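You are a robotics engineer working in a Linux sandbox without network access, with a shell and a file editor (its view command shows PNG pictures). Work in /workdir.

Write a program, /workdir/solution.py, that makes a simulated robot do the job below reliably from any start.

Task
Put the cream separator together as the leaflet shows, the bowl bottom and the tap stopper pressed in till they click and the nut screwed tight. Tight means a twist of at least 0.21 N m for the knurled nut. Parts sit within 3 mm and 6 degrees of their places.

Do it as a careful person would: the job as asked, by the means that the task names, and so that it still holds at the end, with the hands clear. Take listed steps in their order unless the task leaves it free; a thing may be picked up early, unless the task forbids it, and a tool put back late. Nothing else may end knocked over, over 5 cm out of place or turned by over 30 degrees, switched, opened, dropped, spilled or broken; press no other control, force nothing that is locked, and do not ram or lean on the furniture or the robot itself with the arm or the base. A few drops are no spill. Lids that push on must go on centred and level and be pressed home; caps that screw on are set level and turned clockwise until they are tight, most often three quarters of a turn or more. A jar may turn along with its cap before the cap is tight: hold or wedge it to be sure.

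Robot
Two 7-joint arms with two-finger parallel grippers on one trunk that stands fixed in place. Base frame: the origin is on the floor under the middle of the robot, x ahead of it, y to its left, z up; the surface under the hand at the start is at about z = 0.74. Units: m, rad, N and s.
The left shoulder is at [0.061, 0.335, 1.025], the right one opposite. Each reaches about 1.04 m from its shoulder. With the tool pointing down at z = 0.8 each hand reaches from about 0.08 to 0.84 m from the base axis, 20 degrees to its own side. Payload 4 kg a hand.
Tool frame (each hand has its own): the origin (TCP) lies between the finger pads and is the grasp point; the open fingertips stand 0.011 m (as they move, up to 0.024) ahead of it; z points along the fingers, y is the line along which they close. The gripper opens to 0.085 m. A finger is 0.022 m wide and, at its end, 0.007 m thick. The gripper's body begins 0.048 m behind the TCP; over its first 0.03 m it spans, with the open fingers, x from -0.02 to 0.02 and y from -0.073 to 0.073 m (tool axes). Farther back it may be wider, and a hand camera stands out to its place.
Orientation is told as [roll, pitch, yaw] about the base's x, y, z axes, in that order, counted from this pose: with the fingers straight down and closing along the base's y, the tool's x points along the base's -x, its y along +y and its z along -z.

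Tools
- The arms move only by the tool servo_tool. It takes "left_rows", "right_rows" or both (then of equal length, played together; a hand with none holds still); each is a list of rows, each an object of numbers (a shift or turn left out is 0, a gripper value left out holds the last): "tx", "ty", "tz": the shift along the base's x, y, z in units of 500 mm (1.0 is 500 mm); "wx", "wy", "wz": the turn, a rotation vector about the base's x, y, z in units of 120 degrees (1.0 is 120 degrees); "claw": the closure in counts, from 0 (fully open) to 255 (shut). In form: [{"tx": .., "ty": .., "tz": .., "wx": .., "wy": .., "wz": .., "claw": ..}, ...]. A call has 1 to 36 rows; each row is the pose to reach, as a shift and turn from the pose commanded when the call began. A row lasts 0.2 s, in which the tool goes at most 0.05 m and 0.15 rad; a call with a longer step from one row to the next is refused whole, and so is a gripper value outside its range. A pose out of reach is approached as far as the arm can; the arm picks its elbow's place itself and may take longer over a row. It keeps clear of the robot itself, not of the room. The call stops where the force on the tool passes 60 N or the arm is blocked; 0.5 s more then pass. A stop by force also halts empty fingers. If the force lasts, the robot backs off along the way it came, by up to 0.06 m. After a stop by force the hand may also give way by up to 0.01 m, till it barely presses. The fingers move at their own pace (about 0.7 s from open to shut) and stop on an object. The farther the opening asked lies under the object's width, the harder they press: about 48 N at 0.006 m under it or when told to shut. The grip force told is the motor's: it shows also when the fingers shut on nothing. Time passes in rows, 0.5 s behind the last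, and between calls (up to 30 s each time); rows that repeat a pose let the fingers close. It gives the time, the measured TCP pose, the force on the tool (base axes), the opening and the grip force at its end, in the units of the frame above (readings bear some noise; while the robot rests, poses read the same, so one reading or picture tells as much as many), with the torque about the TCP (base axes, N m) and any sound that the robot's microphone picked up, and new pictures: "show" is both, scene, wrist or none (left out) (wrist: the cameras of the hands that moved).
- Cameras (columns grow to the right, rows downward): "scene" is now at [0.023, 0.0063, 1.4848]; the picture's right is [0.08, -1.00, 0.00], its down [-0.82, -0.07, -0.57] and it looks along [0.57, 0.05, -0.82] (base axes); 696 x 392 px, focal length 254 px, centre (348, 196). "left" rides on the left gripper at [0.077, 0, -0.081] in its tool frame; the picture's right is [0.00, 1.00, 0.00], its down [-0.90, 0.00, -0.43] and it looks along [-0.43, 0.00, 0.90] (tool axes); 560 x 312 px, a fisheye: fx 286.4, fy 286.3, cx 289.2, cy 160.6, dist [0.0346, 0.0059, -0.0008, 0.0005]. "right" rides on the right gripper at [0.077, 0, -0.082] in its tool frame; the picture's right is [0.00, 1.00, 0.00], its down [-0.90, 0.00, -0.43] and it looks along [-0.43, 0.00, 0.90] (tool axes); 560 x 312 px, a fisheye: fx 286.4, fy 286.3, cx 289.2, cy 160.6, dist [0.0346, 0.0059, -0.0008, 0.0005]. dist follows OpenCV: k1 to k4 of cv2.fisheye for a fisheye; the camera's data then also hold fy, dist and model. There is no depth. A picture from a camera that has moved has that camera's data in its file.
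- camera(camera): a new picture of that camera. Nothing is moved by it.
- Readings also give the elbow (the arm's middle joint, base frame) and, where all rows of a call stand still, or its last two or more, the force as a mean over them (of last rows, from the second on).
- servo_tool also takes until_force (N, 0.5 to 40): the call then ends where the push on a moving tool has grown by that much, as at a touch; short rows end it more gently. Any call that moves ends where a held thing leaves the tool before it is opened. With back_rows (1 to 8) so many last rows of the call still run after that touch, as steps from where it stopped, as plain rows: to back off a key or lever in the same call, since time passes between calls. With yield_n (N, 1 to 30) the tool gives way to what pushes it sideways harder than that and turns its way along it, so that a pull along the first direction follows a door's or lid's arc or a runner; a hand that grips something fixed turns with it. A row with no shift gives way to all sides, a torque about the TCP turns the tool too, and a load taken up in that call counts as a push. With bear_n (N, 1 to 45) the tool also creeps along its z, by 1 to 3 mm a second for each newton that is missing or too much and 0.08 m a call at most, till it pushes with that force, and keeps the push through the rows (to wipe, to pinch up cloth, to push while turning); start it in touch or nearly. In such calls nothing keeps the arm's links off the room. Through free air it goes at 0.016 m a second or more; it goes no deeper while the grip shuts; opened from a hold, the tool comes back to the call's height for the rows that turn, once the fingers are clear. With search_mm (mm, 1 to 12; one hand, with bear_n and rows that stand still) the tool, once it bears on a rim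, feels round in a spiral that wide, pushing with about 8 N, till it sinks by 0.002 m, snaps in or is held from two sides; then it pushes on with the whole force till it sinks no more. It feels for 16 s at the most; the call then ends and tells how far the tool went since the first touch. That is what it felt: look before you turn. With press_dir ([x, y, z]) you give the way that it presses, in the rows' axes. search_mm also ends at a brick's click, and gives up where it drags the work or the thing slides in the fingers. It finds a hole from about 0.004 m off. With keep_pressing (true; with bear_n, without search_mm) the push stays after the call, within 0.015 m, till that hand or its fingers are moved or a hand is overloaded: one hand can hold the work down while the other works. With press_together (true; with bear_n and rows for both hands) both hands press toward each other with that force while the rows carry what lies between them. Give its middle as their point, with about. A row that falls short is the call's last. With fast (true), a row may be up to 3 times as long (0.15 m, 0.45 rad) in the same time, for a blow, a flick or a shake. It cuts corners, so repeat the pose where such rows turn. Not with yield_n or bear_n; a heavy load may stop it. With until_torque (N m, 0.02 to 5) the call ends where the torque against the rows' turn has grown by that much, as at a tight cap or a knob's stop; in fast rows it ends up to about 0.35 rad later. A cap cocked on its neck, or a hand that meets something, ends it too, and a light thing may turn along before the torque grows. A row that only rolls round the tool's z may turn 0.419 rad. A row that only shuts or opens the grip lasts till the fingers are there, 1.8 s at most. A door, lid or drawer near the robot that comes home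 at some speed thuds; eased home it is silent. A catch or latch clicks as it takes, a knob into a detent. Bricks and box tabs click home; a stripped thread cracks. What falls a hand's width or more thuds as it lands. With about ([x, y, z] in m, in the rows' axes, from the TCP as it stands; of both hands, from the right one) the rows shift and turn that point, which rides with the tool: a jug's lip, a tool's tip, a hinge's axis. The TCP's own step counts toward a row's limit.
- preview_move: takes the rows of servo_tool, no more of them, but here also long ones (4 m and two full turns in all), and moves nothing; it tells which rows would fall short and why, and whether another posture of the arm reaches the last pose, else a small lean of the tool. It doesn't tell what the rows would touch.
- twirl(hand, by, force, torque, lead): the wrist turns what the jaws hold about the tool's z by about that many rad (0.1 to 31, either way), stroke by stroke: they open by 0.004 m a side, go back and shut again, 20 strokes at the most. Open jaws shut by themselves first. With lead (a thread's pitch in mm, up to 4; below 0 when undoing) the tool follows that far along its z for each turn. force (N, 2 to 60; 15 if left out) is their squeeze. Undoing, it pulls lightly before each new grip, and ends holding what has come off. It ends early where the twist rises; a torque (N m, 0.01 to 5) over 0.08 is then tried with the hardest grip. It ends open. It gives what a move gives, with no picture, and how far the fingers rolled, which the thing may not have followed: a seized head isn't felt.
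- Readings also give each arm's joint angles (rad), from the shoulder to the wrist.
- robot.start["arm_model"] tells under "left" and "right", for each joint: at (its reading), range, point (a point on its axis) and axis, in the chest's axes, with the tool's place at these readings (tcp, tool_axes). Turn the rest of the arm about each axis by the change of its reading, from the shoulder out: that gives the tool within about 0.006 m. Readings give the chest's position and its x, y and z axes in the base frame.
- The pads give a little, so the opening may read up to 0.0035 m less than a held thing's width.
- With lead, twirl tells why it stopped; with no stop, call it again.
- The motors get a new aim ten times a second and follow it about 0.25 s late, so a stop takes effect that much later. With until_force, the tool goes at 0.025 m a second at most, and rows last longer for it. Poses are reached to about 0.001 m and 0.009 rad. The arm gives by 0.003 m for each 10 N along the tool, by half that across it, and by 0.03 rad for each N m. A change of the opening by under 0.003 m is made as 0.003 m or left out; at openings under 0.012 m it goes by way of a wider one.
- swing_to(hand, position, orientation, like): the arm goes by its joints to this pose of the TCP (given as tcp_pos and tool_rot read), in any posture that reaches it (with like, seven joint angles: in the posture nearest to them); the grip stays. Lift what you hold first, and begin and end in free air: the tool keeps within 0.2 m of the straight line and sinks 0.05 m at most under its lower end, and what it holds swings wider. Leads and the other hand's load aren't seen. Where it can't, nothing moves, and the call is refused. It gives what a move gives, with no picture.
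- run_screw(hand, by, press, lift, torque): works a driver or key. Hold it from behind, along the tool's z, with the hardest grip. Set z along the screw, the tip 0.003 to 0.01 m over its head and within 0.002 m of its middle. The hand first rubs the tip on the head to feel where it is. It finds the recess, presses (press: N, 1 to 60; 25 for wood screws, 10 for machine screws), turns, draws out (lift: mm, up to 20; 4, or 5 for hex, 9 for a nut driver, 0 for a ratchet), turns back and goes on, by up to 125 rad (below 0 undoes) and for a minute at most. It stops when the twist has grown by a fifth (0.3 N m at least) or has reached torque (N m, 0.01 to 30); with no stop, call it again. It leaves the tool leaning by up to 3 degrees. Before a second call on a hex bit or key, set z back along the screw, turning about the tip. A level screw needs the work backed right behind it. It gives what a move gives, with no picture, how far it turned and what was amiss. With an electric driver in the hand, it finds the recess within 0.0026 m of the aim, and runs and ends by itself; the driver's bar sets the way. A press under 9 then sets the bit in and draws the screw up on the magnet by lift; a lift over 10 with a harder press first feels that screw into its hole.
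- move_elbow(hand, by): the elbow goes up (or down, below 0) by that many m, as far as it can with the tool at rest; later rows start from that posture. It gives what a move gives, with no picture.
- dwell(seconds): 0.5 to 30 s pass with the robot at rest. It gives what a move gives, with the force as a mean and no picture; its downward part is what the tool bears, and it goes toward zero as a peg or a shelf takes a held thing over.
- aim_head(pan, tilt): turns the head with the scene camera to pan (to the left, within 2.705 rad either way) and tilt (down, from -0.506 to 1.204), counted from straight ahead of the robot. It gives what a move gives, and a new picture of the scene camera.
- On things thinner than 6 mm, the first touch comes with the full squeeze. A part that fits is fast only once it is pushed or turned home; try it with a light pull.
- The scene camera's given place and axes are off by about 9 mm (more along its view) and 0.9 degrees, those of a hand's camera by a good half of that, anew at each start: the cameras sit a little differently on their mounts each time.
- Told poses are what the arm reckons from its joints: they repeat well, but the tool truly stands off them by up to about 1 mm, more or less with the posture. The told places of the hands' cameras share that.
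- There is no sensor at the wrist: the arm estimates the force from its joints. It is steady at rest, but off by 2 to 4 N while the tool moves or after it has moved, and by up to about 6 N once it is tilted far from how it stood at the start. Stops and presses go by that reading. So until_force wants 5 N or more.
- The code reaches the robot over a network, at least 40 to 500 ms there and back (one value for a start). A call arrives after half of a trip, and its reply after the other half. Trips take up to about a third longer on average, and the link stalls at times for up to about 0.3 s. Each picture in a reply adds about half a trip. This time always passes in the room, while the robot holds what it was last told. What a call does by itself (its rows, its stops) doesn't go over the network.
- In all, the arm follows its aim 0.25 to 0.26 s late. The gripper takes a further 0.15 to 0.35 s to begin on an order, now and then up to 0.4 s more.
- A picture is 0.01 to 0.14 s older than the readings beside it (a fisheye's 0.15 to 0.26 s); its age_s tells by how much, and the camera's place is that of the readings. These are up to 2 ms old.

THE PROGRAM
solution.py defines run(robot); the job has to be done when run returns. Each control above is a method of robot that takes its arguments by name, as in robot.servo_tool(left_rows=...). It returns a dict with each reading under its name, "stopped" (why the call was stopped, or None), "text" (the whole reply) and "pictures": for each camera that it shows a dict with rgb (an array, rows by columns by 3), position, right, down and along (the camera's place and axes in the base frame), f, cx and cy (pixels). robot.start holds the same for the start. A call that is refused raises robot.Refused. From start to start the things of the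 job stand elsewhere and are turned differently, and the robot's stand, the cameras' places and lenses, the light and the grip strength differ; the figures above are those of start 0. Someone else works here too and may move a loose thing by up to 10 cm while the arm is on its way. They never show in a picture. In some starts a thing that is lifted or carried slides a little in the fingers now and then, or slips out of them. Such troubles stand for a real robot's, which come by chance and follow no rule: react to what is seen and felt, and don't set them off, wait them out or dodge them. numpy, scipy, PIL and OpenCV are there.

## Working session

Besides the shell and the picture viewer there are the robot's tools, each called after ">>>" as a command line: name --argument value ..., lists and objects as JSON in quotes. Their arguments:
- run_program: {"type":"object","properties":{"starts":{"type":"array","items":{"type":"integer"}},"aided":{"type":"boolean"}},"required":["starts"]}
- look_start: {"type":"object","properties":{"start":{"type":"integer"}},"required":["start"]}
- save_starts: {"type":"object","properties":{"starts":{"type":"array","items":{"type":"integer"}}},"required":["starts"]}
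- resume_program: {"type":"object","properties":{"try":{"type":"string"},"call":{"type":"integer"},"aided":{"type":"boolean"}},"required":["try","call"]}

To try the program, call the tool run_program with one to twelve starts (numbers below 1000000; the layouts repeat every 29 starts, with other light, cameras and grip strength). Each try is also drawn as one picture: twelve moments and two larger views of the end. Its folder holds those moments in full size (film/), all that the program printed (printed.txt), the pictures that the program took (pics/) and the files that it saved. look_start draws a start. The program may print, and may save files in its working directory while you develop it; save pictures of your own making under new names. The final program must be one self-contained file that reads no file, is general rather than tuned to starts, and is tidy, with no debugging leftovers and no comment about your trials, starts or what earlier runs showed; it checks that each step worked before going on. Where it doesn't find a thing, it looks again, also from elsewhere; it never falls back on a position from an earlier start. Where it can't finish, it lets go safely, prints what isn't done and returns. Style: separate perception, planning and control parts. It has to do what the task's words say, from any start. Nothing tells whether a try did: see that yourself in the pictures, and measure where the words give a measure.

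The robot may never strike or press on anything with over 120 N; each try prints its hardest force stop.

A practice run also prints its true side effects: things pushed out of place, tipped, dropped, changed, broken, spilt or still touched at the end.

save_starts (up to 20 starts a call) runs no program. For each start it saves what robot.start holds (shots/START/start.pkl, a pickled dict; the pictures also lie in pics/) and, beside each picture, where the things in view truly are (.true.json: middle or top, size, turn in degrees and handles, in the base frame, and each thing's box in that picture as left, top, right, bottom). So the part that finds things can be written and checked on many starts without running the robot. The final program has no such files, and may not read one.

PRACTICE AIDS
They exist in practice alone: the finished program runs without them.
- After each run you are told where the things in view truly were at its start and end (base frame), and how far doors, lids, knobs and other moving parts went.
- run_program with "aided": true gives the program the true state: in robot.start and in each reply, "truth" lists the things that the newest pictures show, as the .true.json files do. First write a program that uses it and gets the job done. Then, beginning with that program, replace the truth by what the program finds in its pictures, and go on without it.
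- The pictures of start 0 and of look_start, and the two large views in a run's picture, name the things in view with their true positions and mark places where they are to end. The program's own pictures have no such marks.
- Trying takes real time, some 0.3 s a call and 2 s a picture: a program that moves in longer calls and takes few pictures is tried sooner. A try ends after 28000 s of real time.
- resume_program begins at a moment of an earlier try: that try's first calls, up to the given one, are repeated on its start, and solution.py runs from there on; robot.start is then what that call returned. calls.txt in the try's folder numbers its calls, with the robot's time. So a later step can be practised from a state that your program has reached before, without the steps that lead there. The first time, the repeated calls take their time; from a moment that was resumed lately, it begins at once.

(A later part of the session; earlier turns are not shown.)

```bash
cd /workdir; sed -n 331,640p src/f_planning.py; cat src/g_control.py
```

```text
        options = []
        for (hand, grip, lean, held), azimuth in itertools.product(self.grasps(part), azimuths):
            if abs(lean) <= part.most_lean:
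                tools = [[pose @ azimuth @ held for pose in poses] for poses in (picks, places)]
                ease = [self.ease(hand, poses) for poses in tools]
                ease[1] += dict(part.lean_costs).get(abs(lean), 0)
                options.append((grip.cost + ease[0].min() + ease[1].min(), hand, grip, tools, ease))
        best = None
        for least, hand, grip, tools, ease in sorted(options, key=lambda option: option[0]):
            if least >= bound:
                break
            place = self.best_stop(hand, thing, grip, places, tools[1], ease[1], obstacles,
                                   bound - grip.cost - ease[0].min(), most_drop=part.drop * MM, straight_up=True)
            pick = place and self.best_stop(hand, thing, grip, picks, tools[0], ease[0], obstacles,
                                            bound - grip.cost - place.cost)
            if pick and grip.cost + pick.cost + place.cost < bound:
                best = Transfer(hand, grip, pick, place, grip.cost + pick.cost + place.cost)
                bound = best.cost - 0.2
        return best

    def spots(self, hand, thing, region):
        """Two maps of the table: the room that a thing would have at each spot, and how handy it would lie there."""
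        taken, shoulder = cv2.dilate((~region).astype(np.uint8), None, iterations=6), self.kinematics[hand].shoulder
        for other in self.things:
            if other is not thing:
                cells = np.array(cell_of(other.pose.place(other.shape.hull))[::-1], np.int32).T
                cv2.fillConvexPoly(taken, cv2.convexHull(np.ascontiguousarray(cells)), 1)
        room = cv2.distanceTransform(1 - taken, cv2.DIST_L2, 3) * CELL - thing.shape.radius
        reach = np.linalg.norm(GRID - shoulder[:2], axis=2)
        return room, np.minimum(room, 0.08) - 0.6 * np.maximum(np.abs(reach - 0.5) - 0.08, 0)

    def free_places(self, hand, thing, region, count=4):
        """Clear spots on the table, well apart, the handiest first."""
        room, worth = self.spots(hand, thing, region)
        worth = np.where(room < 0.012, -np.inf, worth - 0.1 * np.linalg.norm(GRID - thing.centre[:2], axis=2))
        places = []
        while len(places) < count and np.isfinite(worth.max()):
            places.append(GRID.reshape(-1, 2)[worth.argmax()])
            worth[near_cells(places[-1], 0.12)] = -np.inf
        return places

    def settings(self, hand, thing, grip, held, places):
        """Poses of a part and of the tool that holds it, with costs, for leaving the part at some places.

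        It is left as it usually rests, or so tilted that it falls into that attitude, or else as it lies now; one that
        is upside down may be laid on its side. One that lies is best taken again with its top toward a shoulder.
        """
        rest, now = rest_tilt(thing.name), round(thing.pose.tilt / DEG)
        tilts = {now: 6} if now < 125 else {now: 15, 85: 7}
        tilts.update({rest + tilt: 2 * (tilt / 45) ** 2 for tilt in (0, 15, 30, 45, 55)})
        fingers_down = turn_z(-heading(held.axis - 0.1 * held.R[:, 0]))
        hand_points = np.vstack([BODY_SHAPE.hull, finger_shapes(grip.opening)[1].hull])
        parts, tools, costs = [], [], []
        for tilt, cost in tilts.items():
            part = resting_pose(thing.shape, turn_y(tilt * DEG) @ fingers_down)
            tool = part @ held
            drop = max(0, TABLE + 6 * MM - tool.place(hand_points)[:, 2].min())
            if drop < MOST_DROP and tool.axis[2] < 0.05:
                for (k, place), spin in itertools.product(enumerate(places), TURNS[::2]):
                    move = Pose([*place, 0], spin.R)
                    home = self.kinematics["left" if place[1] > 0 else "right"].shoulder[:2] - place
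                    askew = 1 - np.cos(heading(spin.R @ part.axis) - heading(home))
                    parts.append(move @ part)
                    tools.append(move @ tool)
                    costs.append(cost + drop / 0.03 + 0.3 * k + 2 * askew * (60 < tilt < 150))
        return parts, tools, self.ease(hand, tools) + costs if tools else np.array([np.inf])

    def set_down(self, hand, thing, grip, held, places, bound=20.0):
        """The best stop for leaving a thing, which is held in a given way, at one of some free places."""
        choices = (hand, thing, grip, *self.settings(hand, thing, grip, held, places), self.obstacles(thing))
        stop = self.best_stop(*choices, bound, most_drop=MOST_DROP)
        gentler = self.best_stop(*choices, min(stop.cost, bound)) if stop and stop.drop else None
        return gentler or stop

    def put_aside(self, thing, region):
        """The best hand and grip for moving the thing to a free place and righting it, or None."""
        return self.to_peg(thing) or self.to_table(thing, region) or self.to_table(thing, region, spins=FINE_TURNS)

    def to_peg(self, thing):
        """Hangs a cone disc up again by its hole. The pads get no hold on a rim that lies on the ground."""
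        if thing.name != "cone disc" or thing.pose.tilt > 40 * DEG or self.can_take(thing):
            return None
        board = next(other for other in self.things if other.name == "board")
        start, obstacles, drop, choices = upright_frame(thing), self.obstacles(thing, board), 4 * MM, []
        pegs = [Pose(board.pose.place(np.multiply(place, MM))) for place in BOARD_PLACES[thing.name]]
        for peg in [peg for peg in pegs if obstacles.room(thing.shape, peg) >= AMPLE]:
            for spin, lean in itertools.product(TURNS[::2], DISC_HOLE.leans):
                first = start @ spin @ DISC_HOLE.tool(lean)
                last = change(thing.shape, start, peg) @ first
                way = [first, first.raised(STANDOFF), last.raised(STANDOFF), last.raised(drop)]
                choices.append((10 * np.linalg.norm(peg.p - start.p), way))
        hand, way = self.handiest(choices, DISC_HOLE.closed, thing)
        if not hand:
            return None
        first, last = way[0], way[-1].raised(-drop)
        return Transfer(hand, DISC_HOLE, Stop(first, start, UP, 0),
                        Stop(last, last @ first.inverse() @ start, UP, 0, drop), 0, final=False)

    def to_table(self, thing, region, bound=20.0, spins=TURNS):
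        start, obstacles, options, best = upright_frame(thing), self.obstacles(thing), [], None
        places = {hand: self.free_places(hand, thing, region) for hand in HANDS}
        for hand, grip, _, held in self.grasps(PARTS[thing.name]):
            tools = [start @ spin @ held for spin in spins]
            ease = self.ease(hand, tools) + min(grip.cost, 2)
            if ease.min() < bound:
                rest = self.settings(hand, thing, grip, held, places[hand])[2].min()
                options.append((ease.min() + rest, rest, hand, grip, tools, ease))
        for least, rest, hand, grip, tools, ease in sorted(options, key=lambda option: option[0]):
            if least >= bound:
                break
            pick = self.best_stop(hand, thing, grip, [start] * len(tools), tools, ease, obstacles, bound - rest)
            place = pick and self.set_down(hand, thing, grip, start.inverse() @ pick.tool, places[hand],
                                           bound - pick.cost)
            if place and pick.cost + place.cost < bound:
                best = Transfer(hand, grip, pick, place, pick.cost + place.cost, final=False)
                bound = best.cost - 0.2
        return best

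    def detour(self, thing, seat, region, bound):
        """A transfer to a free place from which the thing gets to its seat, both for less than the bound; or None."""
        for _ in range(6):
            first = self.to_table(thing, region, min(bound, 20))
            if not first:
                break
            left = settled(thing.at(first.place.part))
            if self.to_seat(left, seat, min(bound - first.cost, 14), moved=thing):
                return first
            region = region & ~near_cells(left.centre, 0.15)
        return None

    def next_transfer(self, thing, seat, region):
        """Brings the thing to its seat or, if that is too awkward, to where it can be taken better."""
        direct = self.to_seat(thing, seat)
        spare = direct.cost - DETOUR_COST if direct else np.inf
        return spare > 0 and self.detour(thing, seat, region, spare) or direct or self.put_aside(thing, region)

    def handiest(self, choices, gap, *left_out, until=0):
        """Of some series of tool poses, each with a cost, the easiest that has room, and the hand for it.

        Some things may be touched, though not by the poses `until` a given one.
        """
        strict, lenient = self.obstacles(), self.obstacles(*left_out)
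        rated = [(cost + self.ease(hand, poses).mean(), hand, poses) for cost, poses in choices for hand in HANDS]
        for cost, hand, poses in sorted(rated, key=lambda choice: choice[0]):
            if np.isfinite(cost) and all((strict if k < until else lenient).hand_room(self.kinematics[hand], pose, gap)
                                         > 0 for k, pose in enumerate(poses)):
                return hand, poses
        return None, None

    def press(self, point):
        """A hand, and poses on its way down to a point with shut fingertips, as upright as the arm allows."""
        choices = []
        for side, lean in itertools.product(range(0, 360, 30), range(-30, 31, 5)):
            R = tool_axes(side * DEG, lean * DEG)
            tool = Pose(point - R @ (-np.clip(lean / 20, -1, 1) * 9 * MM, 0, fingertip(0)), R)
            choices.append((0.15 * abs(lean), [tool.raised(STANDOFF), tool.raised(PRESS_REACH)]))
        return self.handiest(choices, 0.0)

    def turn_by_pipe(self, spout, angle):
        """A hand and its poses for turning a spout with open fingers: over the pipe's end, along the arc, and away."""
        pipe, choices = spout.shape.pipe, []
        end = spout.pose @ Pose((pipe.high[0] - 15 * MM, 0, pipe.low[2]))
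        play = np.sign(angle) * (FORK.opening - FORK.width) / 2 * MM * spout.pose.R[:, 1]
        for spin, lean in itertools.product((0, np.pi), FORK.leans):
            first = end @ Pose(R=turn_z(spin)) @ FORK.tool(lean * np.cos(spin))
            arc = [first.shifted(play).turned(turn_z(share * angle), spout.pose.p) for share in np.linspace(0, 1, 7)]
            last = first.turned(turn_z(angle), spout.pose.p)
            over, away = (pose.shifted(-STANDOFF * pose.axis) for pose in (first, last))
            choices.append((0.0, [over, first, *arc, last, away]))
        return self.handiest(choices, FORK.opening * MM, spout)

    def shift_by_knob(self, stopper, shift):
        """A hand and its poses for shifting the stopper with what it is fast in: over it, at it, shifted, and away."""
        choices = []
        for spin, lean in itertools.product(TURNS[::2], KNOB.leans):
            first = stopper.pose @ spin @ KNOB.tool(lean)
            last = first.shifted(shift)
            choices.append((0.02 * abs(lean), [first.raised(STANDOFF), first, last, last.raised(STANDOFF)]))
        return self.handiest(choices, KNOB.opening * MM, stopper)

    def slides(self, thing, region):
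        """Ways and distances over which a thing meets no other and stays on the table, with costs for where it ends."""
        obstacles = self.obstacles(thing)
        snug = min(obstacles.room(thing.shape, thing.pose.raised(2 * MM)), 0) - MM
        worth = np.maximum(*(self.spots(hand, thing, region)[1] for hand in HANDS))
        for way in map(level, np.arange(0, 360, 30) * DEG):
            for distance in range(10, max(SHOVES) + 1, 10):
                moved = thing.at(thing.pose.shifted(distance * MM * way))
                end, beyond = zip(*cell_of(np.array([moved.centre, moved.centre + 0.05 * way])))
                if obstacles.room(thing.shape, moved.pose.raised(2 * MM)) < snug or not region[beyond]:
                    break
                if distance in SHOVES:
                    yield way, distance * MM, -40 * worth[end] - 0.02 * distance - 4 * self.can_take(moved, thing)

    def shove(self, thing, region):
        """A hand and its poses for pushing a thing to a handier spot with shut fingers: over, down, along, and away."""
        points, pads, choices = thing.pose.place(thing.shape.hull), finger_shapes(0)[0].hull, []
        heights = np.arange(points[:, 2].min() + 2.5 * MM, points[:, 2].max() - 2 * MM, 0.011)[:3]
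        for way, distance, cost in self.slides(thing, region):
            behind = thing.centre + ((points - thing.centre) @ way).min() * way
            for side, lean, height in itertools.product(range(0, 360, 30), (0, 20, 40, 60), heights):
                R = tool_axes(side * DEG, lean * DEG)
                tips = pads[pads @ R[2] < (pads @ R[2]).min() + 0.025] @ R.T
                spot = behind - tips.mean(0) - ((tips - tips.mean(0)) @ way).max() * way - 5 * MM * way
                first = Pose([*spot[:2], height - tips[:, 2].min()], R)
                along = glide(first, first.shifted((distance + 5 * MM) * way), 0.01)
                choices.append((cost + 50 * (height - heights[0]),
                                [first.raised(STANDOFF), first, *along, along[-2], along[-2].raised(STANDOFF)]))
        return self.handiest(choices, 0.0, thing, until=2)

    def hover(self, hand, thing, target, tool):
        """How far over its target a part is clear of all that it goes onto or into and, if the arm can, in view."""
        obstacles = self.obstacles()
        for height in np.arange(0.12, 0.014, -0.004):
            if obstacles.room(thing.shape, target.raised(height), 0.011) < 0.01:
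                break
        higher = np.arange(PARTS[thing.name].lookout * MM, height, -0.01)
        reached = [rise for rise in higher if np.isfinite(self.kinematics[hand].strain(tool.p + rise * UP, tool.R))]
        return max([height + 0.004, *reached])

    def viewpoints(self, hand, mount, thing, distance, earlier):
        """Tool poses that have the thing in view at about a distance, each with a cost."""
        obstacles, centre = self.obstacles(), thing.centre
        points = thing.pose.place(thing.shape.skin[::len(thing.shape.skin) // 30 + 1])
        poses = [Pose(centre - R @ (0.015, 0, ahead + 0.4 * thing.shape.radius), R)
                 for side, lean in itertools.product(range(0, 360, 30), (-10, 10, 30))
                 for R in [tool_axes(side * DEG, lean * DEG)] for ahead in (distance, distance + 0.08)]
        sights = unit([(pose @ mount).p - centre for pose in poses])
        costs = self.ease(hand, poses) + np.tile((0, 1.5), len(poses) // 2)
        for view in earlier:
            costs += 3 * np.exp(-((sights - unit(view.camera.p - centre)) ** 2).sum(1) / 0.4 ** 2)
        choices = []
        for k in np.argsort(costs):
            if np.isfinite(costs[k]) and len(choices) < 8 and obstacles.hand_room(
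                    self.kinematics[hand], poses[k], MAX_GAP, 0.021) > 0.02:
                eye = (poses[k] @ mount).p
                hidden = hidden_by([other for other in self.things if other is not thing], points, eye)
                choices.append((costs[k] + 4 * hidden.mean(), poses[k]))
        return choices

    def ways(self, hand, start, goal):
        """Ways from one tool pose to another, the lowest first: up, across and down."""
        kinematics, low, high = self.kinematics[hand], *sorted((start.p[2], goal.p[2]))
        for height in sorted({*(low + np.arange(0, 0.5, 0.03)), high}):
            a, b = (kinematics.eased(pose, height) if height > pose.p[2] else pose for pose in (start, goal))
            up = [*glide(start, a, 0.025), a] if a is not start else []
            down = [b, *glide(b, goal, 0.02)] if b is not goal else []
            yield [*up, *glide(a, b), *down]
            yield [*up, *kinematics.sweep(a, b), *down]
            for share in (0.5, 0.1, 0.9) if height >= high else ():
                middle = a.p + share * (b.p - a.p)
                easy = kinematics.within_reach(Pose(middle, tool_axes(heading(middle - kinematics.shoulder), 20 * DEG)),
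                                               0.66)
                yield [*up, *kinematics.sweep(a, easy), *kinematics.sweep(easy, b), *down]

    def route(self, hand, start, goal, gap, held=None):
        """The lowest way with room from one tool pose to another, or None.

        The pose of a held thing is given in the tool's frame. Near the two ends, as little room will
        do as there is at the end itself.
        """
        kinematics, obstacles, limit = self.kinematics[hand], self.obstacles(), 0.03

        def rooms(pose):
            return np.array([obstacles.hand_room(kinematics, pose, gap, limit),
                             obstacles.room(held.shape, pose @ held.pose, limit) if held else limit])

        def need(pose):
            return np.minimum(margin, np.min([room - 2 * MM + widening * max(np.hypot(*(pose.p - end.p)[:2]) - 0.01, 0)
                                              for end, room in ends], axis=0))

        def is_clear(path):
            found = np.zeros((len(path), 2))
            for k in np.argsort(np.abs(np.arange(len(path)) - len(path) // 2) % 4, kind="stable"):
                found[k] = rooms(path[k])
                if (found[k] < need(path[k])).any():
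                    return False
            between = (pose for k, (a, b) in enumerate(zip(path, path[1:])) if found[k:k + 2].min() < limit - MM
                       for pose in glide(a, b, 8 * MM, 0.05)[:-1])
            return all((rooms(pose) >= 0.7 * need(pose) - MM).all() for pose in between)

        def way_out(end):
            """The poses that lead sideways from an end to where the way up is free."""
            for distance, angle in [(0, 0), *itertools.product((0.025, 0.05, 0.08, 0.12), range(0, 360, 30))]:
                aside = [end, *glide(end, end.shifted(distance * level(angle * DEG)), 0.015)]
                path = aside + glide(aside[-1], kinematics.eased(aside[-1], end.p[2] + 0.12), 0.025)
                if kinematics.can_follow(path) and is_clear(path):
                    return aside
            return [end]

        ends = [(end, rooms(end)) for end in (start, goal)]
        for margin, widening, dodge in ((0.02, 0.15, False), (0.008, 0.04, False), (0.005, 0.03, True), (0, 0, True)):
            first, last = (way_out(end) if dodge else [end] for end in (start, goal))
            for middle in self.ways(hand, first[-1], last[-1]):
                path = [*first, *middle, *last[-2::-1]]
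                if kinematics.can_follow(path) and is_clear(path):
                    return path[1:]
        return None


# ======================================================================================
# Control
# ======================================================================================

class Rig:
    """The robot, its latest readings and its two arms."""

    def __init__(self, robot):
        self.robot = robot
        self.readings = dict(robot.start)
        self.fastened = False
        self.arms = {hand: Arm(self, hand) for hand in HANDS}

    def call(self, tool, **arguments):
        reply = getattr(self.robot, tool)(**arguments)
        self.readings.update(reply)
        self.fastened |= any(line.startswith("heard") and ("snap" in line or "click" in line)
                             for line in reply["text"].splitlines())
        return reply


class Arm:
    """One arm with its gripper and camera.

    `aim` is the pose that it was last told to hold; `offset` is what its readings lack to agree with the other arm's.
    """

    def __init__(self, rig, hand):
        self.rig, self.hand, self.offset = rig, hand, np.zeros(3)
        start = rig.readings
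        chest = Pose(start["chest position"], np.array(start["chest axes"]).T)
        self.kinematics = Kinematics(start["arm_model"][hand], chest)
        self.side = 1 if hand == "left" else -1
        picture = start["pictures"][hand]
        axes = Rotation.from_matrix(np.c_[picture["right"], picture["down"], picture["along"]]).as_matrix()
        self.mount = self.pose.inverse() @ Pose(picture["position"], axes)
        self.gains = np.ones(3, np.float32)
        self.aim = self.pose
        self.parking = Pose((0.47, 0.5 * self.side, TABLE + 0.4), tool_axes(0, 15 * DEG))

    def read(self, name):
        return np.array(self.rig.readings[f"{self.hand}_{name}"], float)

    @property
    def pose(self):
        return Pose(self.read("tcp_pos") + self.offset,
                    Rotation.from_euler("xyz", self.read("tool_rot")).as_matrix() @ TOOL_DOWN)

    @property
    def gap(self):
        return float(self.read("finger_gap"))

    @property
    def twisted(self):
        """Whether the upper arm has wound itself far from the posture that is planned with."""
        return np.abs(self.read("joint angles")[[0, 2]]).max() > 2.1

    def play(self, poses, gap=None, **options):
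        """One call of rows through the poses."""
        rows = []
        for pose in poses:
            shift, twist = (pose.p - self.aim.p) / 0.5, rotvec_of(pose.R @ self.aim.R.T) / (120 * DEG)
            rows.append(dict(zip(("tx", "ty", "tz", "wx", "wy", "wz"), map(float, (*shift, *twist)))))
            if gap is not None:
                rows[-1]["claw"] = int(np.clip(round(255 * (1 - gap / MAX_GAP)), 0, 255))
        reply = self.rig.call("servo_tool", **{f"{self.hand}_rows": rows}, **options)
        astray = np.linalg.norm(self.pose.p - poses[-1].p) > 8 * MM or np.linalg.norm(
            rotvec_of(self.pose.R @ poses[-1].R.T)) > 0.06
        self.aim = self.pose if reply["stopped"] or astray or "bear_n" in options else poses[-1]

    def follow(self, path, gap=None, **options):
        """Goes along a path, in as many calls as it takes. Tells whether it got to the end."""
        while path:
            count = 0
            while count < min(36, len(path)) and np.linalg.norm(rotvec_of(path[count].R @ self.aim.R.T)) < 2.4:
                count += 1
            part, path = path[:count], path[count:]
            self.play(part, gap, **options)
            if self.aim is not part[-1]:
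                return False
        return True

    def move(self, goal, gap=None, step=0.04, **options):
        return self.follow(glide(self.aim, goal, step), gap, **options)

    def grip(self, gap):
        self.play([self.aim], gap)

    def rest(self):
        self.play([self.aim] * 2)

    def bear(self, force, rows=3, **options):
        """Pushes straight down with a force. The arm gives twice as much along the tool as across it."""
        way = unit(-UP - self.aim.axis * self.aim.axis[2])
        self.play([self.aim] * rows, bear_n=force, press_dir=way.tolist(), **options)

    def twirl(self, angle, torque, lead):
        """Turns what the fingers hold clockwise, stroke by stroke. Tells why it stopped, if it did."""
        reply = self.rig.call("twirl", hand=self.hand, by=angle, force=20, torque=torque, lead=lead / MM)
        self.aim = self.pose
        return reply["stopped"] or ""

    def swing_to(self, goal):
        """Goes by the joints to the goal, in the posture with the elbow up."""
        like, _ = self.kinematics.upright_posture(goal.p, goal.R)
        try:
            self.rig.call("swing_to", hand=self.hand, position=(goal.p - self.offset).tolist(), like=like.tolist(),
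                          orientation=Rotation.from_matrix(goal.R @ TOOL_DOWN).as_euler("xyz").tolist())
        except self.rig.robot.Refused:
            return False
        self.aim = goal if np.linalg.norm(self.pose.p - goal.p) < 3 * MM else self.pose
        return self.aim is goal

    def look(self):
        self.rest()
        picture = self.rig.call("camera", camera=self.hand)["pictures"][self.hand]
        return View(picture, self.pose, self.mount, self.gap, self.gains)
```

```bash
cd /workdir; sed -n 1,350p src/h_job.py
```

```text
# ======================================================================================
# The job
# ======================================================================================

NUT = "knurled nut"
CLICKING = ("bowl bottom", "tap stopper")
ON_LOOSE_PARTS = STEPS[STEPS.index("cream spout"):]
ATTEMPTS = 20
SEARCHES = 3
TOUCH = 8.0
PULL = 18.0
NUT_TORQUE = 0.35
NUT_LEAD = 1.2 * MM
SPOUT_PLAY = 2.5 * DEG
TANK_PLAY = 1.3 * MM
TALLEST_PART = 0.1


class Setback(Exception):
    """A step did not go as meant; it can be tried again."""


class Impasse(Exception):
    """The job cannot go on."""


@dataclass
class Load:
    """A part in the fingers, with its pose in the tool's frame and the plan for it."""

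    arm: Arm
    plan: Transfer
    grasped: Thing
    held: Thing
    setbacks: int = 0

    @property
    def thing(self):
        return self.held.at(self.arm.pose @ self.held.pose)


def sits(thing, seat, proud=0.0):
    """Whether the thing is on the seat, or no more than so many millimetres proud of it."""
    off = (thing.pose.p - seat.pose.p) / MM
    turned = 0 if thing.shape.symmetric else wrap(thing.pose.yaw - seat.pose.yaw)
    return (thing.name == seat.name and np.hypot(*off[:2]) < 2.7 and -2.7 < off[2] < 2.7 + proud
            and thing.pose.tilt < 5 * DEG and abs(turned) < 15 * DEG)


class Job:
    def __init__(self, robot):
        self.rig = Rig(robot)
        self.arms = self.rig.arms
        self.scene = self.active = self.load = None
        self.seats, self.shunned, self.reachable, self.surveys = [], [], [], 0
        self.stack_in_doubt, self.misseatings, self.faults = False, 0, []

    @property
    def planner(self):
        return Planner({hand: arm.kinematics for hand, arm in self.arms.items()}, self.scene.things, self.shunned)

    @property
    def seat(self):
        """The part that is due, in its place."""
        return self.seats[len(self.scene.mounted)]

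    def off_axis(self, point):
        return np.linalg.norm((point - self.scene.base.pose.p)[:2])

    def setback(self, what, arm, pose):
        """A setback that later plans keep away from the tool pose for."""
        self.shunned.append((arm.hand, pose))
        return Setback(what)

    # ---------------------------------------------------------------- getting about

    def go(self, arm, goal, gap=None):
        """Takes the arm, and what it holds, to a pose by a way with room. An empty hand feels its way down."""
        self.use(arm)
        if arm.twisted and goal is not arm.parking:
            self.park(arm)
        held = self.load and self.load.held
        path = self.planner.route(arm.hand, arm.aim, goal, max(arm.gap, gap or 0), held)
        if path is None:
            raise self.setback("no way has enough room", arm, goal)
        free = len(path)
        while not held and free and path[free - 1].p[2] < TABLE + TALLEST_PART + fingertip(0):
            free -= 1
        if arm.follow(path[:free], gap) and arm.follow(path[free:], gap, until_force=2 * TOUCH):
            return
        self.stack_in_doubt |= self.off_axis(arm.pose.p) < 0.2
        if held:
            self.check_grip()
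        arm.move(arm.kinematics.eased(arm.aim, arm.aim.p[2] + STANDOFF), step=0.02)
        raise self.setback("the arm was stopped on its way", arm, goal)

    def park(self, arm):
        """Takes the arm aside and puts its elbow up again."""
        self.go(arm, arm.parking)
        arm.swing_to(arm.parking)

    def use(self, arm):
        """Only one arm is over the table at a time."""
        if self.active not in (None, arm):
            self.park(self.active)
        self.active = arm

    # ---------------------------------------------------------------- looking

    def survey(self, arm):
        """Pictures of the arm's half of the table from high above, each time from a little elsewhere."""
        views, shift = [], (0, 0.04, -0.04)[self.surveys // 2 % 3]
        for x, y, lean in ((0.52, 0.42, 20), (0.76, 0.42, 28), (0.76, 0.12, 28), (0.52, 0.12, 20)):
            R = tool_axes(0, lean * DEG)
            eye = np.array([x - abs(shift), (y + shift) * arm.side, TABLE + 0.46])
            arm.move(Pose(eye - R @ arm.mount.p, R))
            views.append(arm.look())
        arm.move(arm.parking)
        arm.gains[:] = colour_gains(views)
        self.surveys += 1
        return views

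    def calibrate(self, arm, base):
        """Looks at the base from all around to learn where the hand's camera sits. Returns the base as seen."""
        top, views = base.pose.p + 0.096 * UP, []
        outward = heading(top - arm.kinematics.shoulder)
        above = arm.kinematics.within_reach(Pose(top + 0.25 * UP, tool_axes(outward, 10 * DEG)))
        arm.move(above)
        for side, lean, ahead in ((0, 25, 0.11), (75, 15, 0.09), (130, -15, 0.09), (0, 10, 0.07), (-75, 15, 0.09),
                                  (-130, -15, 0.09)):
            R = turn(level(outward - np.pi / 2) * 12 * DEG * (side != 0)) @ tool_axes(outward + side * DEG, lean * DEG)
            arm.move(arm.kinematics.within_reach(Pose(top - ahead * R[:, 2], R)), MAX_GAP if side else 0.03)
            views.append(arm.look())
        arm.move(above)
        arm.move(arm.parking)
        base = base.at(base.pose)
        calibrate(arm.mount, views, [base], [stiffness((0.02, 0.02, 0.5 * MM), (0.002, 0.002, 0.1))], views[:2])
        return judge(base, views, ())

    def take_stock(self):
        """Finds the base, calibrates both cameras and arms on it, and notes where everything lies."""
        for arm in self.arms.values():
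            arm.move(arm.aim.raised(max(0.0, TABLE + 0.38 - arm.aim.p[2])))
            arm.swing_to(arm.parking) or arm.move(arm.parking)
        for _ in range(3):
            views = {hand: self.survey(arm) for hand, arm in self.arms.items()}
            base = find_fixture("base", views["left"] + views["right"], np.arange(0, 360, 10) * DEG)
            print(f"  base stencil {base.score:.2f}")
            if base.score < SURE:
                continue
            left, right = (self.calibrate(self.arms[hand], base) for hand in HANDS)
            print(f"  base seen {left.score:.2f} {right.score:.2f} {(left.pose.p - right.pose.p) / MM}")
            if min(left.score, right.score) > 0.6 * SURE and np.linalg.norm(left.pose.p - right.pose.p) < 6 * MM:
                break
        else:
            raise Impasse("the base is nowhere to be seen")
        base.pose = Pose([*(left.pose.p + right.pose.p)[:2] / 2, TABLE],
                         turn_z(heading(left.pose.R[:, 0] + right.pose.R[:, 0])))
        for arm, seen in zip(self.arms.values(), (left, right)):
            arm.offset = (base.pose.p - seen.pose.p) * (1, 1, 0)
            arm.aim = arm.aim.shifted(arm.offset)
            for view in views[arm.hand]:
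                view.tool = view.tool.shifted(arm.offset)
                vars(view).pop("open_mask", None)
        self.scene, self.seats = Scene(base, views["left"] + views["right"]), seats_on(base.pose)

    def inspect(self, thing, views, count, distance=0.14, loyalty=0.7):
        """Adds pictures of the thing, from sides that the views lack, till there are so many."""
        while len(views) < count:
            choices = [(cost + (3 if views else loyalty) * (arm is not self.active), arm, pose)
                       for arm in self.arms.values()
                       for cost, pose in self.planner.viewpoints(arm.hand, arm.mount, thing, distance, views)]
            if not choices:
                raise Setback(f"the {thing.name} is out of the cameras' reach")
            _, arm, pose = min(choices, key=lambda choice: choice[0])
            self.go(arm, pose, MAX_GAP)
            views.append(arm.look())
        return views

    def peek(self, thing, count, distance=0.14):
        """Pictures of where a thing may be: as many of those asked for as can be had, perhaps none."""
        views = []
        with suppress(Setback):
            self.inspect(thing, views, count, distance)
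        return views

    def places_to_search(self, name, last_seen):
        """Takes pictures of ever wider places. Yields them, each time with a region and a kind of ground."""
        scene, shape = self.scene, SHAPES[name]
        if last_seen is not None and (views := self.peek(Thing(name, shape, Pose([*last_seen[:2], TABLE + 0.03])),
                                                         3, 0.28)):
            for thing in [thing for thing in scene.loose if np.linalg.norm((thing.centre - last_seen)[:2]) < 0.2]:
                scene.confirm(thing, views, views)
            yield views, OpenGround, scene.everywhere & near_cells(last_seen, 0.22)
            yield views, Ledges, near_cells(last_seen, 0.16)
        views = []
        for arm in self.arms.values():
            self.go(arm, arm.parking, MAX_GAP)
            views += self.survey(arm)
        yield views, OpenGround, scene.everywhere
        yield views, Ledges, scene.everywhere
        for angle in np.arange(45, 360, 90) * DEG:
            foot = scene.base.pose.p + 0.07 * level(angle)
            if views := self.peek(Thing(name, shape, Pose(foot)), 2, 0.18):
                yield views, OpenGround, near_cells(foot, 0.08)
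                yield views, Ledges, near_cells(foot, 0.08)

    def candidates(self, name, last_seen):
        """Searches for a part, and yields what a close look makes of each likely find."""
        scene = self.scene
        for views, ground, region in self.places_to_search(name, last_seen):
            finds = scene.search(name, views, ground, region, RESTING_TILTS[name])
            if not finds or finds[0].score < PLAIN:
                finds = best_apart(finds + scene.search(name, views, ground, region, all_tilts(name)))
            for found in finds:
                if found.score > (0.7 * SURE if found is finds[0] else SURE) and (close := self.peek(found, 2)):
                    yield scene.weigh(fit_fallen(found, close, scene.around(found)), close)

    def look_again(self, lost):
        """Finds a part that is not where it was: on its seat, if it was near there, or anywhere else; or not at all."""
        if lost.name == self.seat.name and self.off_axis(lost.centre) < 0.1:
            found = fit_seated(self.seat, self.inspect(self.seat, [], 2, 0.1), self.scene.around(self.seat))
            if shows_on_seat(found) and self.scene.is_new(found) and (found.score > SURE or sits(found, self.seat)):
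                return found
        return next((found for found in self.candidates(lost.name, lost.centre) if found.score > SURE), None)

    def look_for(self, name):
        """Searches everywhere till a part is found. As a last resort, the best of the faint finds will do."""
        faint = []
        for _ in range(SEARCHES):
            for found in self.candidates(name, None):
                if found.score > SURE:
                    return found
                if found.score > CHANCE:
                    faint.append(found)
        if not faint:
            raise Impasse(f"the {name} is nowhere to be seen")
        return max(faint, key=lambda found: found.score)

    def weed_out(self):
        """Has a close look at the parts that were seen only faintly, in case one was mistaken for another."""
        for thing in [thing for thing in self.scene.loose if thing.score < PLAIN and thing.name not in BOARD_PLACES]:
            if fit_resting(thing, self.inspect(thing, [], 2), self.scene.around(thing)).score < SURE:
                self.scene.lose(thing)
                raise Setback(f"what seemed to be the {thing.name} is something else")

    def check_around(self, thing, views):
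        """Brings the thing and its neighbours up to date with the last of the views."""
        for other in list(self.scene.loose):
            if np.linalg.norm(other.centre - thing.centre) < other.shape.radius + thing.shape.radius + 0.04:
                self.scene.confirm(other, views, views[-1:])
        if self.scene.missing:
            raise self.setback(f"the {self.scene.missing[0].name} is not where it was", self.active, self.active.aim)

    # ---------------------------------------------------------------- taking and putting

    def take(self, thing, aside=False):
        """Has a close look at the thing, plans its transfer to its seat or aside, grips it and lifts it."""
        scene = self.scene
        views = self.inspect(thing, [], 1 + (thing.pose.tilt > 3 * DEG))
        self.check_around(thing, views)
        if thing.score < FAIR:
            thing.pose = fit_tipped(thing, self.inspect(thing, views, len(views) + 1), scene.around(thing)).pose
        plan = (self.planner.put_aside(thing, scene.table) if aside
                else self.planner.next_transfer(thing, self.seat.pose, scene.table))
        if not plan:
            self.shove(thing)
            raise self.setback(f"no grip on the {thing.name} had room", self.active, self.active.aim)
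        arm, grip, way, planned = self.arms[plan.hand], plan.grip, plan.pick.way, thing.pose
        self.go(arm, plan.pick.tool.shifted(STANDOFF * way), grip.opening * MM)
        self.check_around(thing, [*views, arm.look()])
        tool = change(thing.shape, planned, thing.pose) @ plan.pick.tool
        if rows_between(tool, plan.pick.tool, 5 * MM) > 1:
            raise Setback(f"the {thing.name} lies otherwise than planned for")
        self.stack_in_doubt |= self.off_axis(thing.centre) < 0.07
        near, back = (tool.shifted(share * STANDOFF * way) for share in (0.6, 1))
        if not arm.follow(glide(arm.aim, near) + glide(near, tool, 0.01), until_force=TOUCH + 2):
            arm.move(back)
            raise self.setback(f"the fingers met something on the way to the {thing.name}", arm, tool)
        arm.grip(grip.closed)
        scene.loose.remove(thing)
        if not grip.holds(arm.gap):
            arm.grip(grip.opening * MM)
            arm.move(back)
            scene.missing.append(thing)
            if thing.score < PLAIN:
                scene.misses.append(thing)
            raise self.setback(f"the fingers did not close on the {thing.name}", arm, tool)
        grasped = thing.at(arm.pose.inverse() @ thing.pose)
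        self.load = Load(arm, plan, grasped, grasped)
        if not arm.move(back, step=0.015, until_force=PULL):
            self.check_grip()
            arm.move(tool, step=0.01)
            self.leave_stuck(thing)
        self.check_load()

    def shove(self, thing):
        """Pushes a part that lies on the table or the board to a handier spot, if there is a way to."""
        low = thing.pose.place(thing.shape.hull)[:, 2].min() < TABLE + 0.02
        hand, way = self.planner.shove(thing, self.scene.table) if low else (None, None)
        if not hand:
            return
        arm, (over, first, *along, _) = self.arms[hand], way
        arm.grip(0.0)
        self.go(arm, over)
        self.shunned.append((hand, first))
        if arm.move(first, step=0.01, until_force=TOUCH) and not arm.follow(along, until_force=TOUCH + 2):
            arm.move(arm.aim.shifted(0.008 * unit(first.p - along[-1].p)))
        thing.pose = thing.pose.shifted((arm.aim.p - first.p) * (1, 1, 0))
        self.scene.lose(thing)
        arm.move(arm.aim.raised(STANDOFF), step=0.015)

    def leave_stuck(self, thing):
        """Lets go of a part that does not come. On its seat it is fast then, or is the nut and wants turning on."""
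        arm, way = self.load.arm, self.load.plan.pick.way
        if sits(thing, self.seat, PARTS[thing.name].proud):
            self.rig.fastened = thing.name in CLICKING or thing.name == NUT and self.screw_tight()
        self.release(self.load.thing.pose, way)
        raise self.setback(f"the {thing.name} does not come loose", arm, arm.aim)

    def check_grip(self):
        """Makes sure that the part is still between the fingers."""
        load = self.load
        load.arm.rest()
        if not load.plan.grip.holds(load.arm.gap):
            self.scene.missing.append(load.thing)
            self.load = None
            raise Setback(f"the {load.held.name} slipped out of the fingers")

    def check_load(self):
        """Sees how the part sits in the fingers now."""
        load = self.load
        view = load.arm.look()
        if not load.plan.grip.holds(load.arm.gap):
            self.check_grip()
        found, slid = fit_held(load.grasped, view, self.scene.around(load.thing))
        if found.score > CHANCE:
            load.held, load.grasped = found, found if slid else load.grasped

    def tool_for(self, target, near):
        """The tool pose, close to a given one, with which the held part is at the target."""
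        held = self.load.held
        return change(held.shape, near @ held.pose, target) @ near

    def set_aside(self):
        """Changes the plan for the held part: it goes to a free place on the table."""
        load, planner = self.load, self.planner
        places = planner.free_places(load.arm.hand, load.thing, self.scene.table)
```

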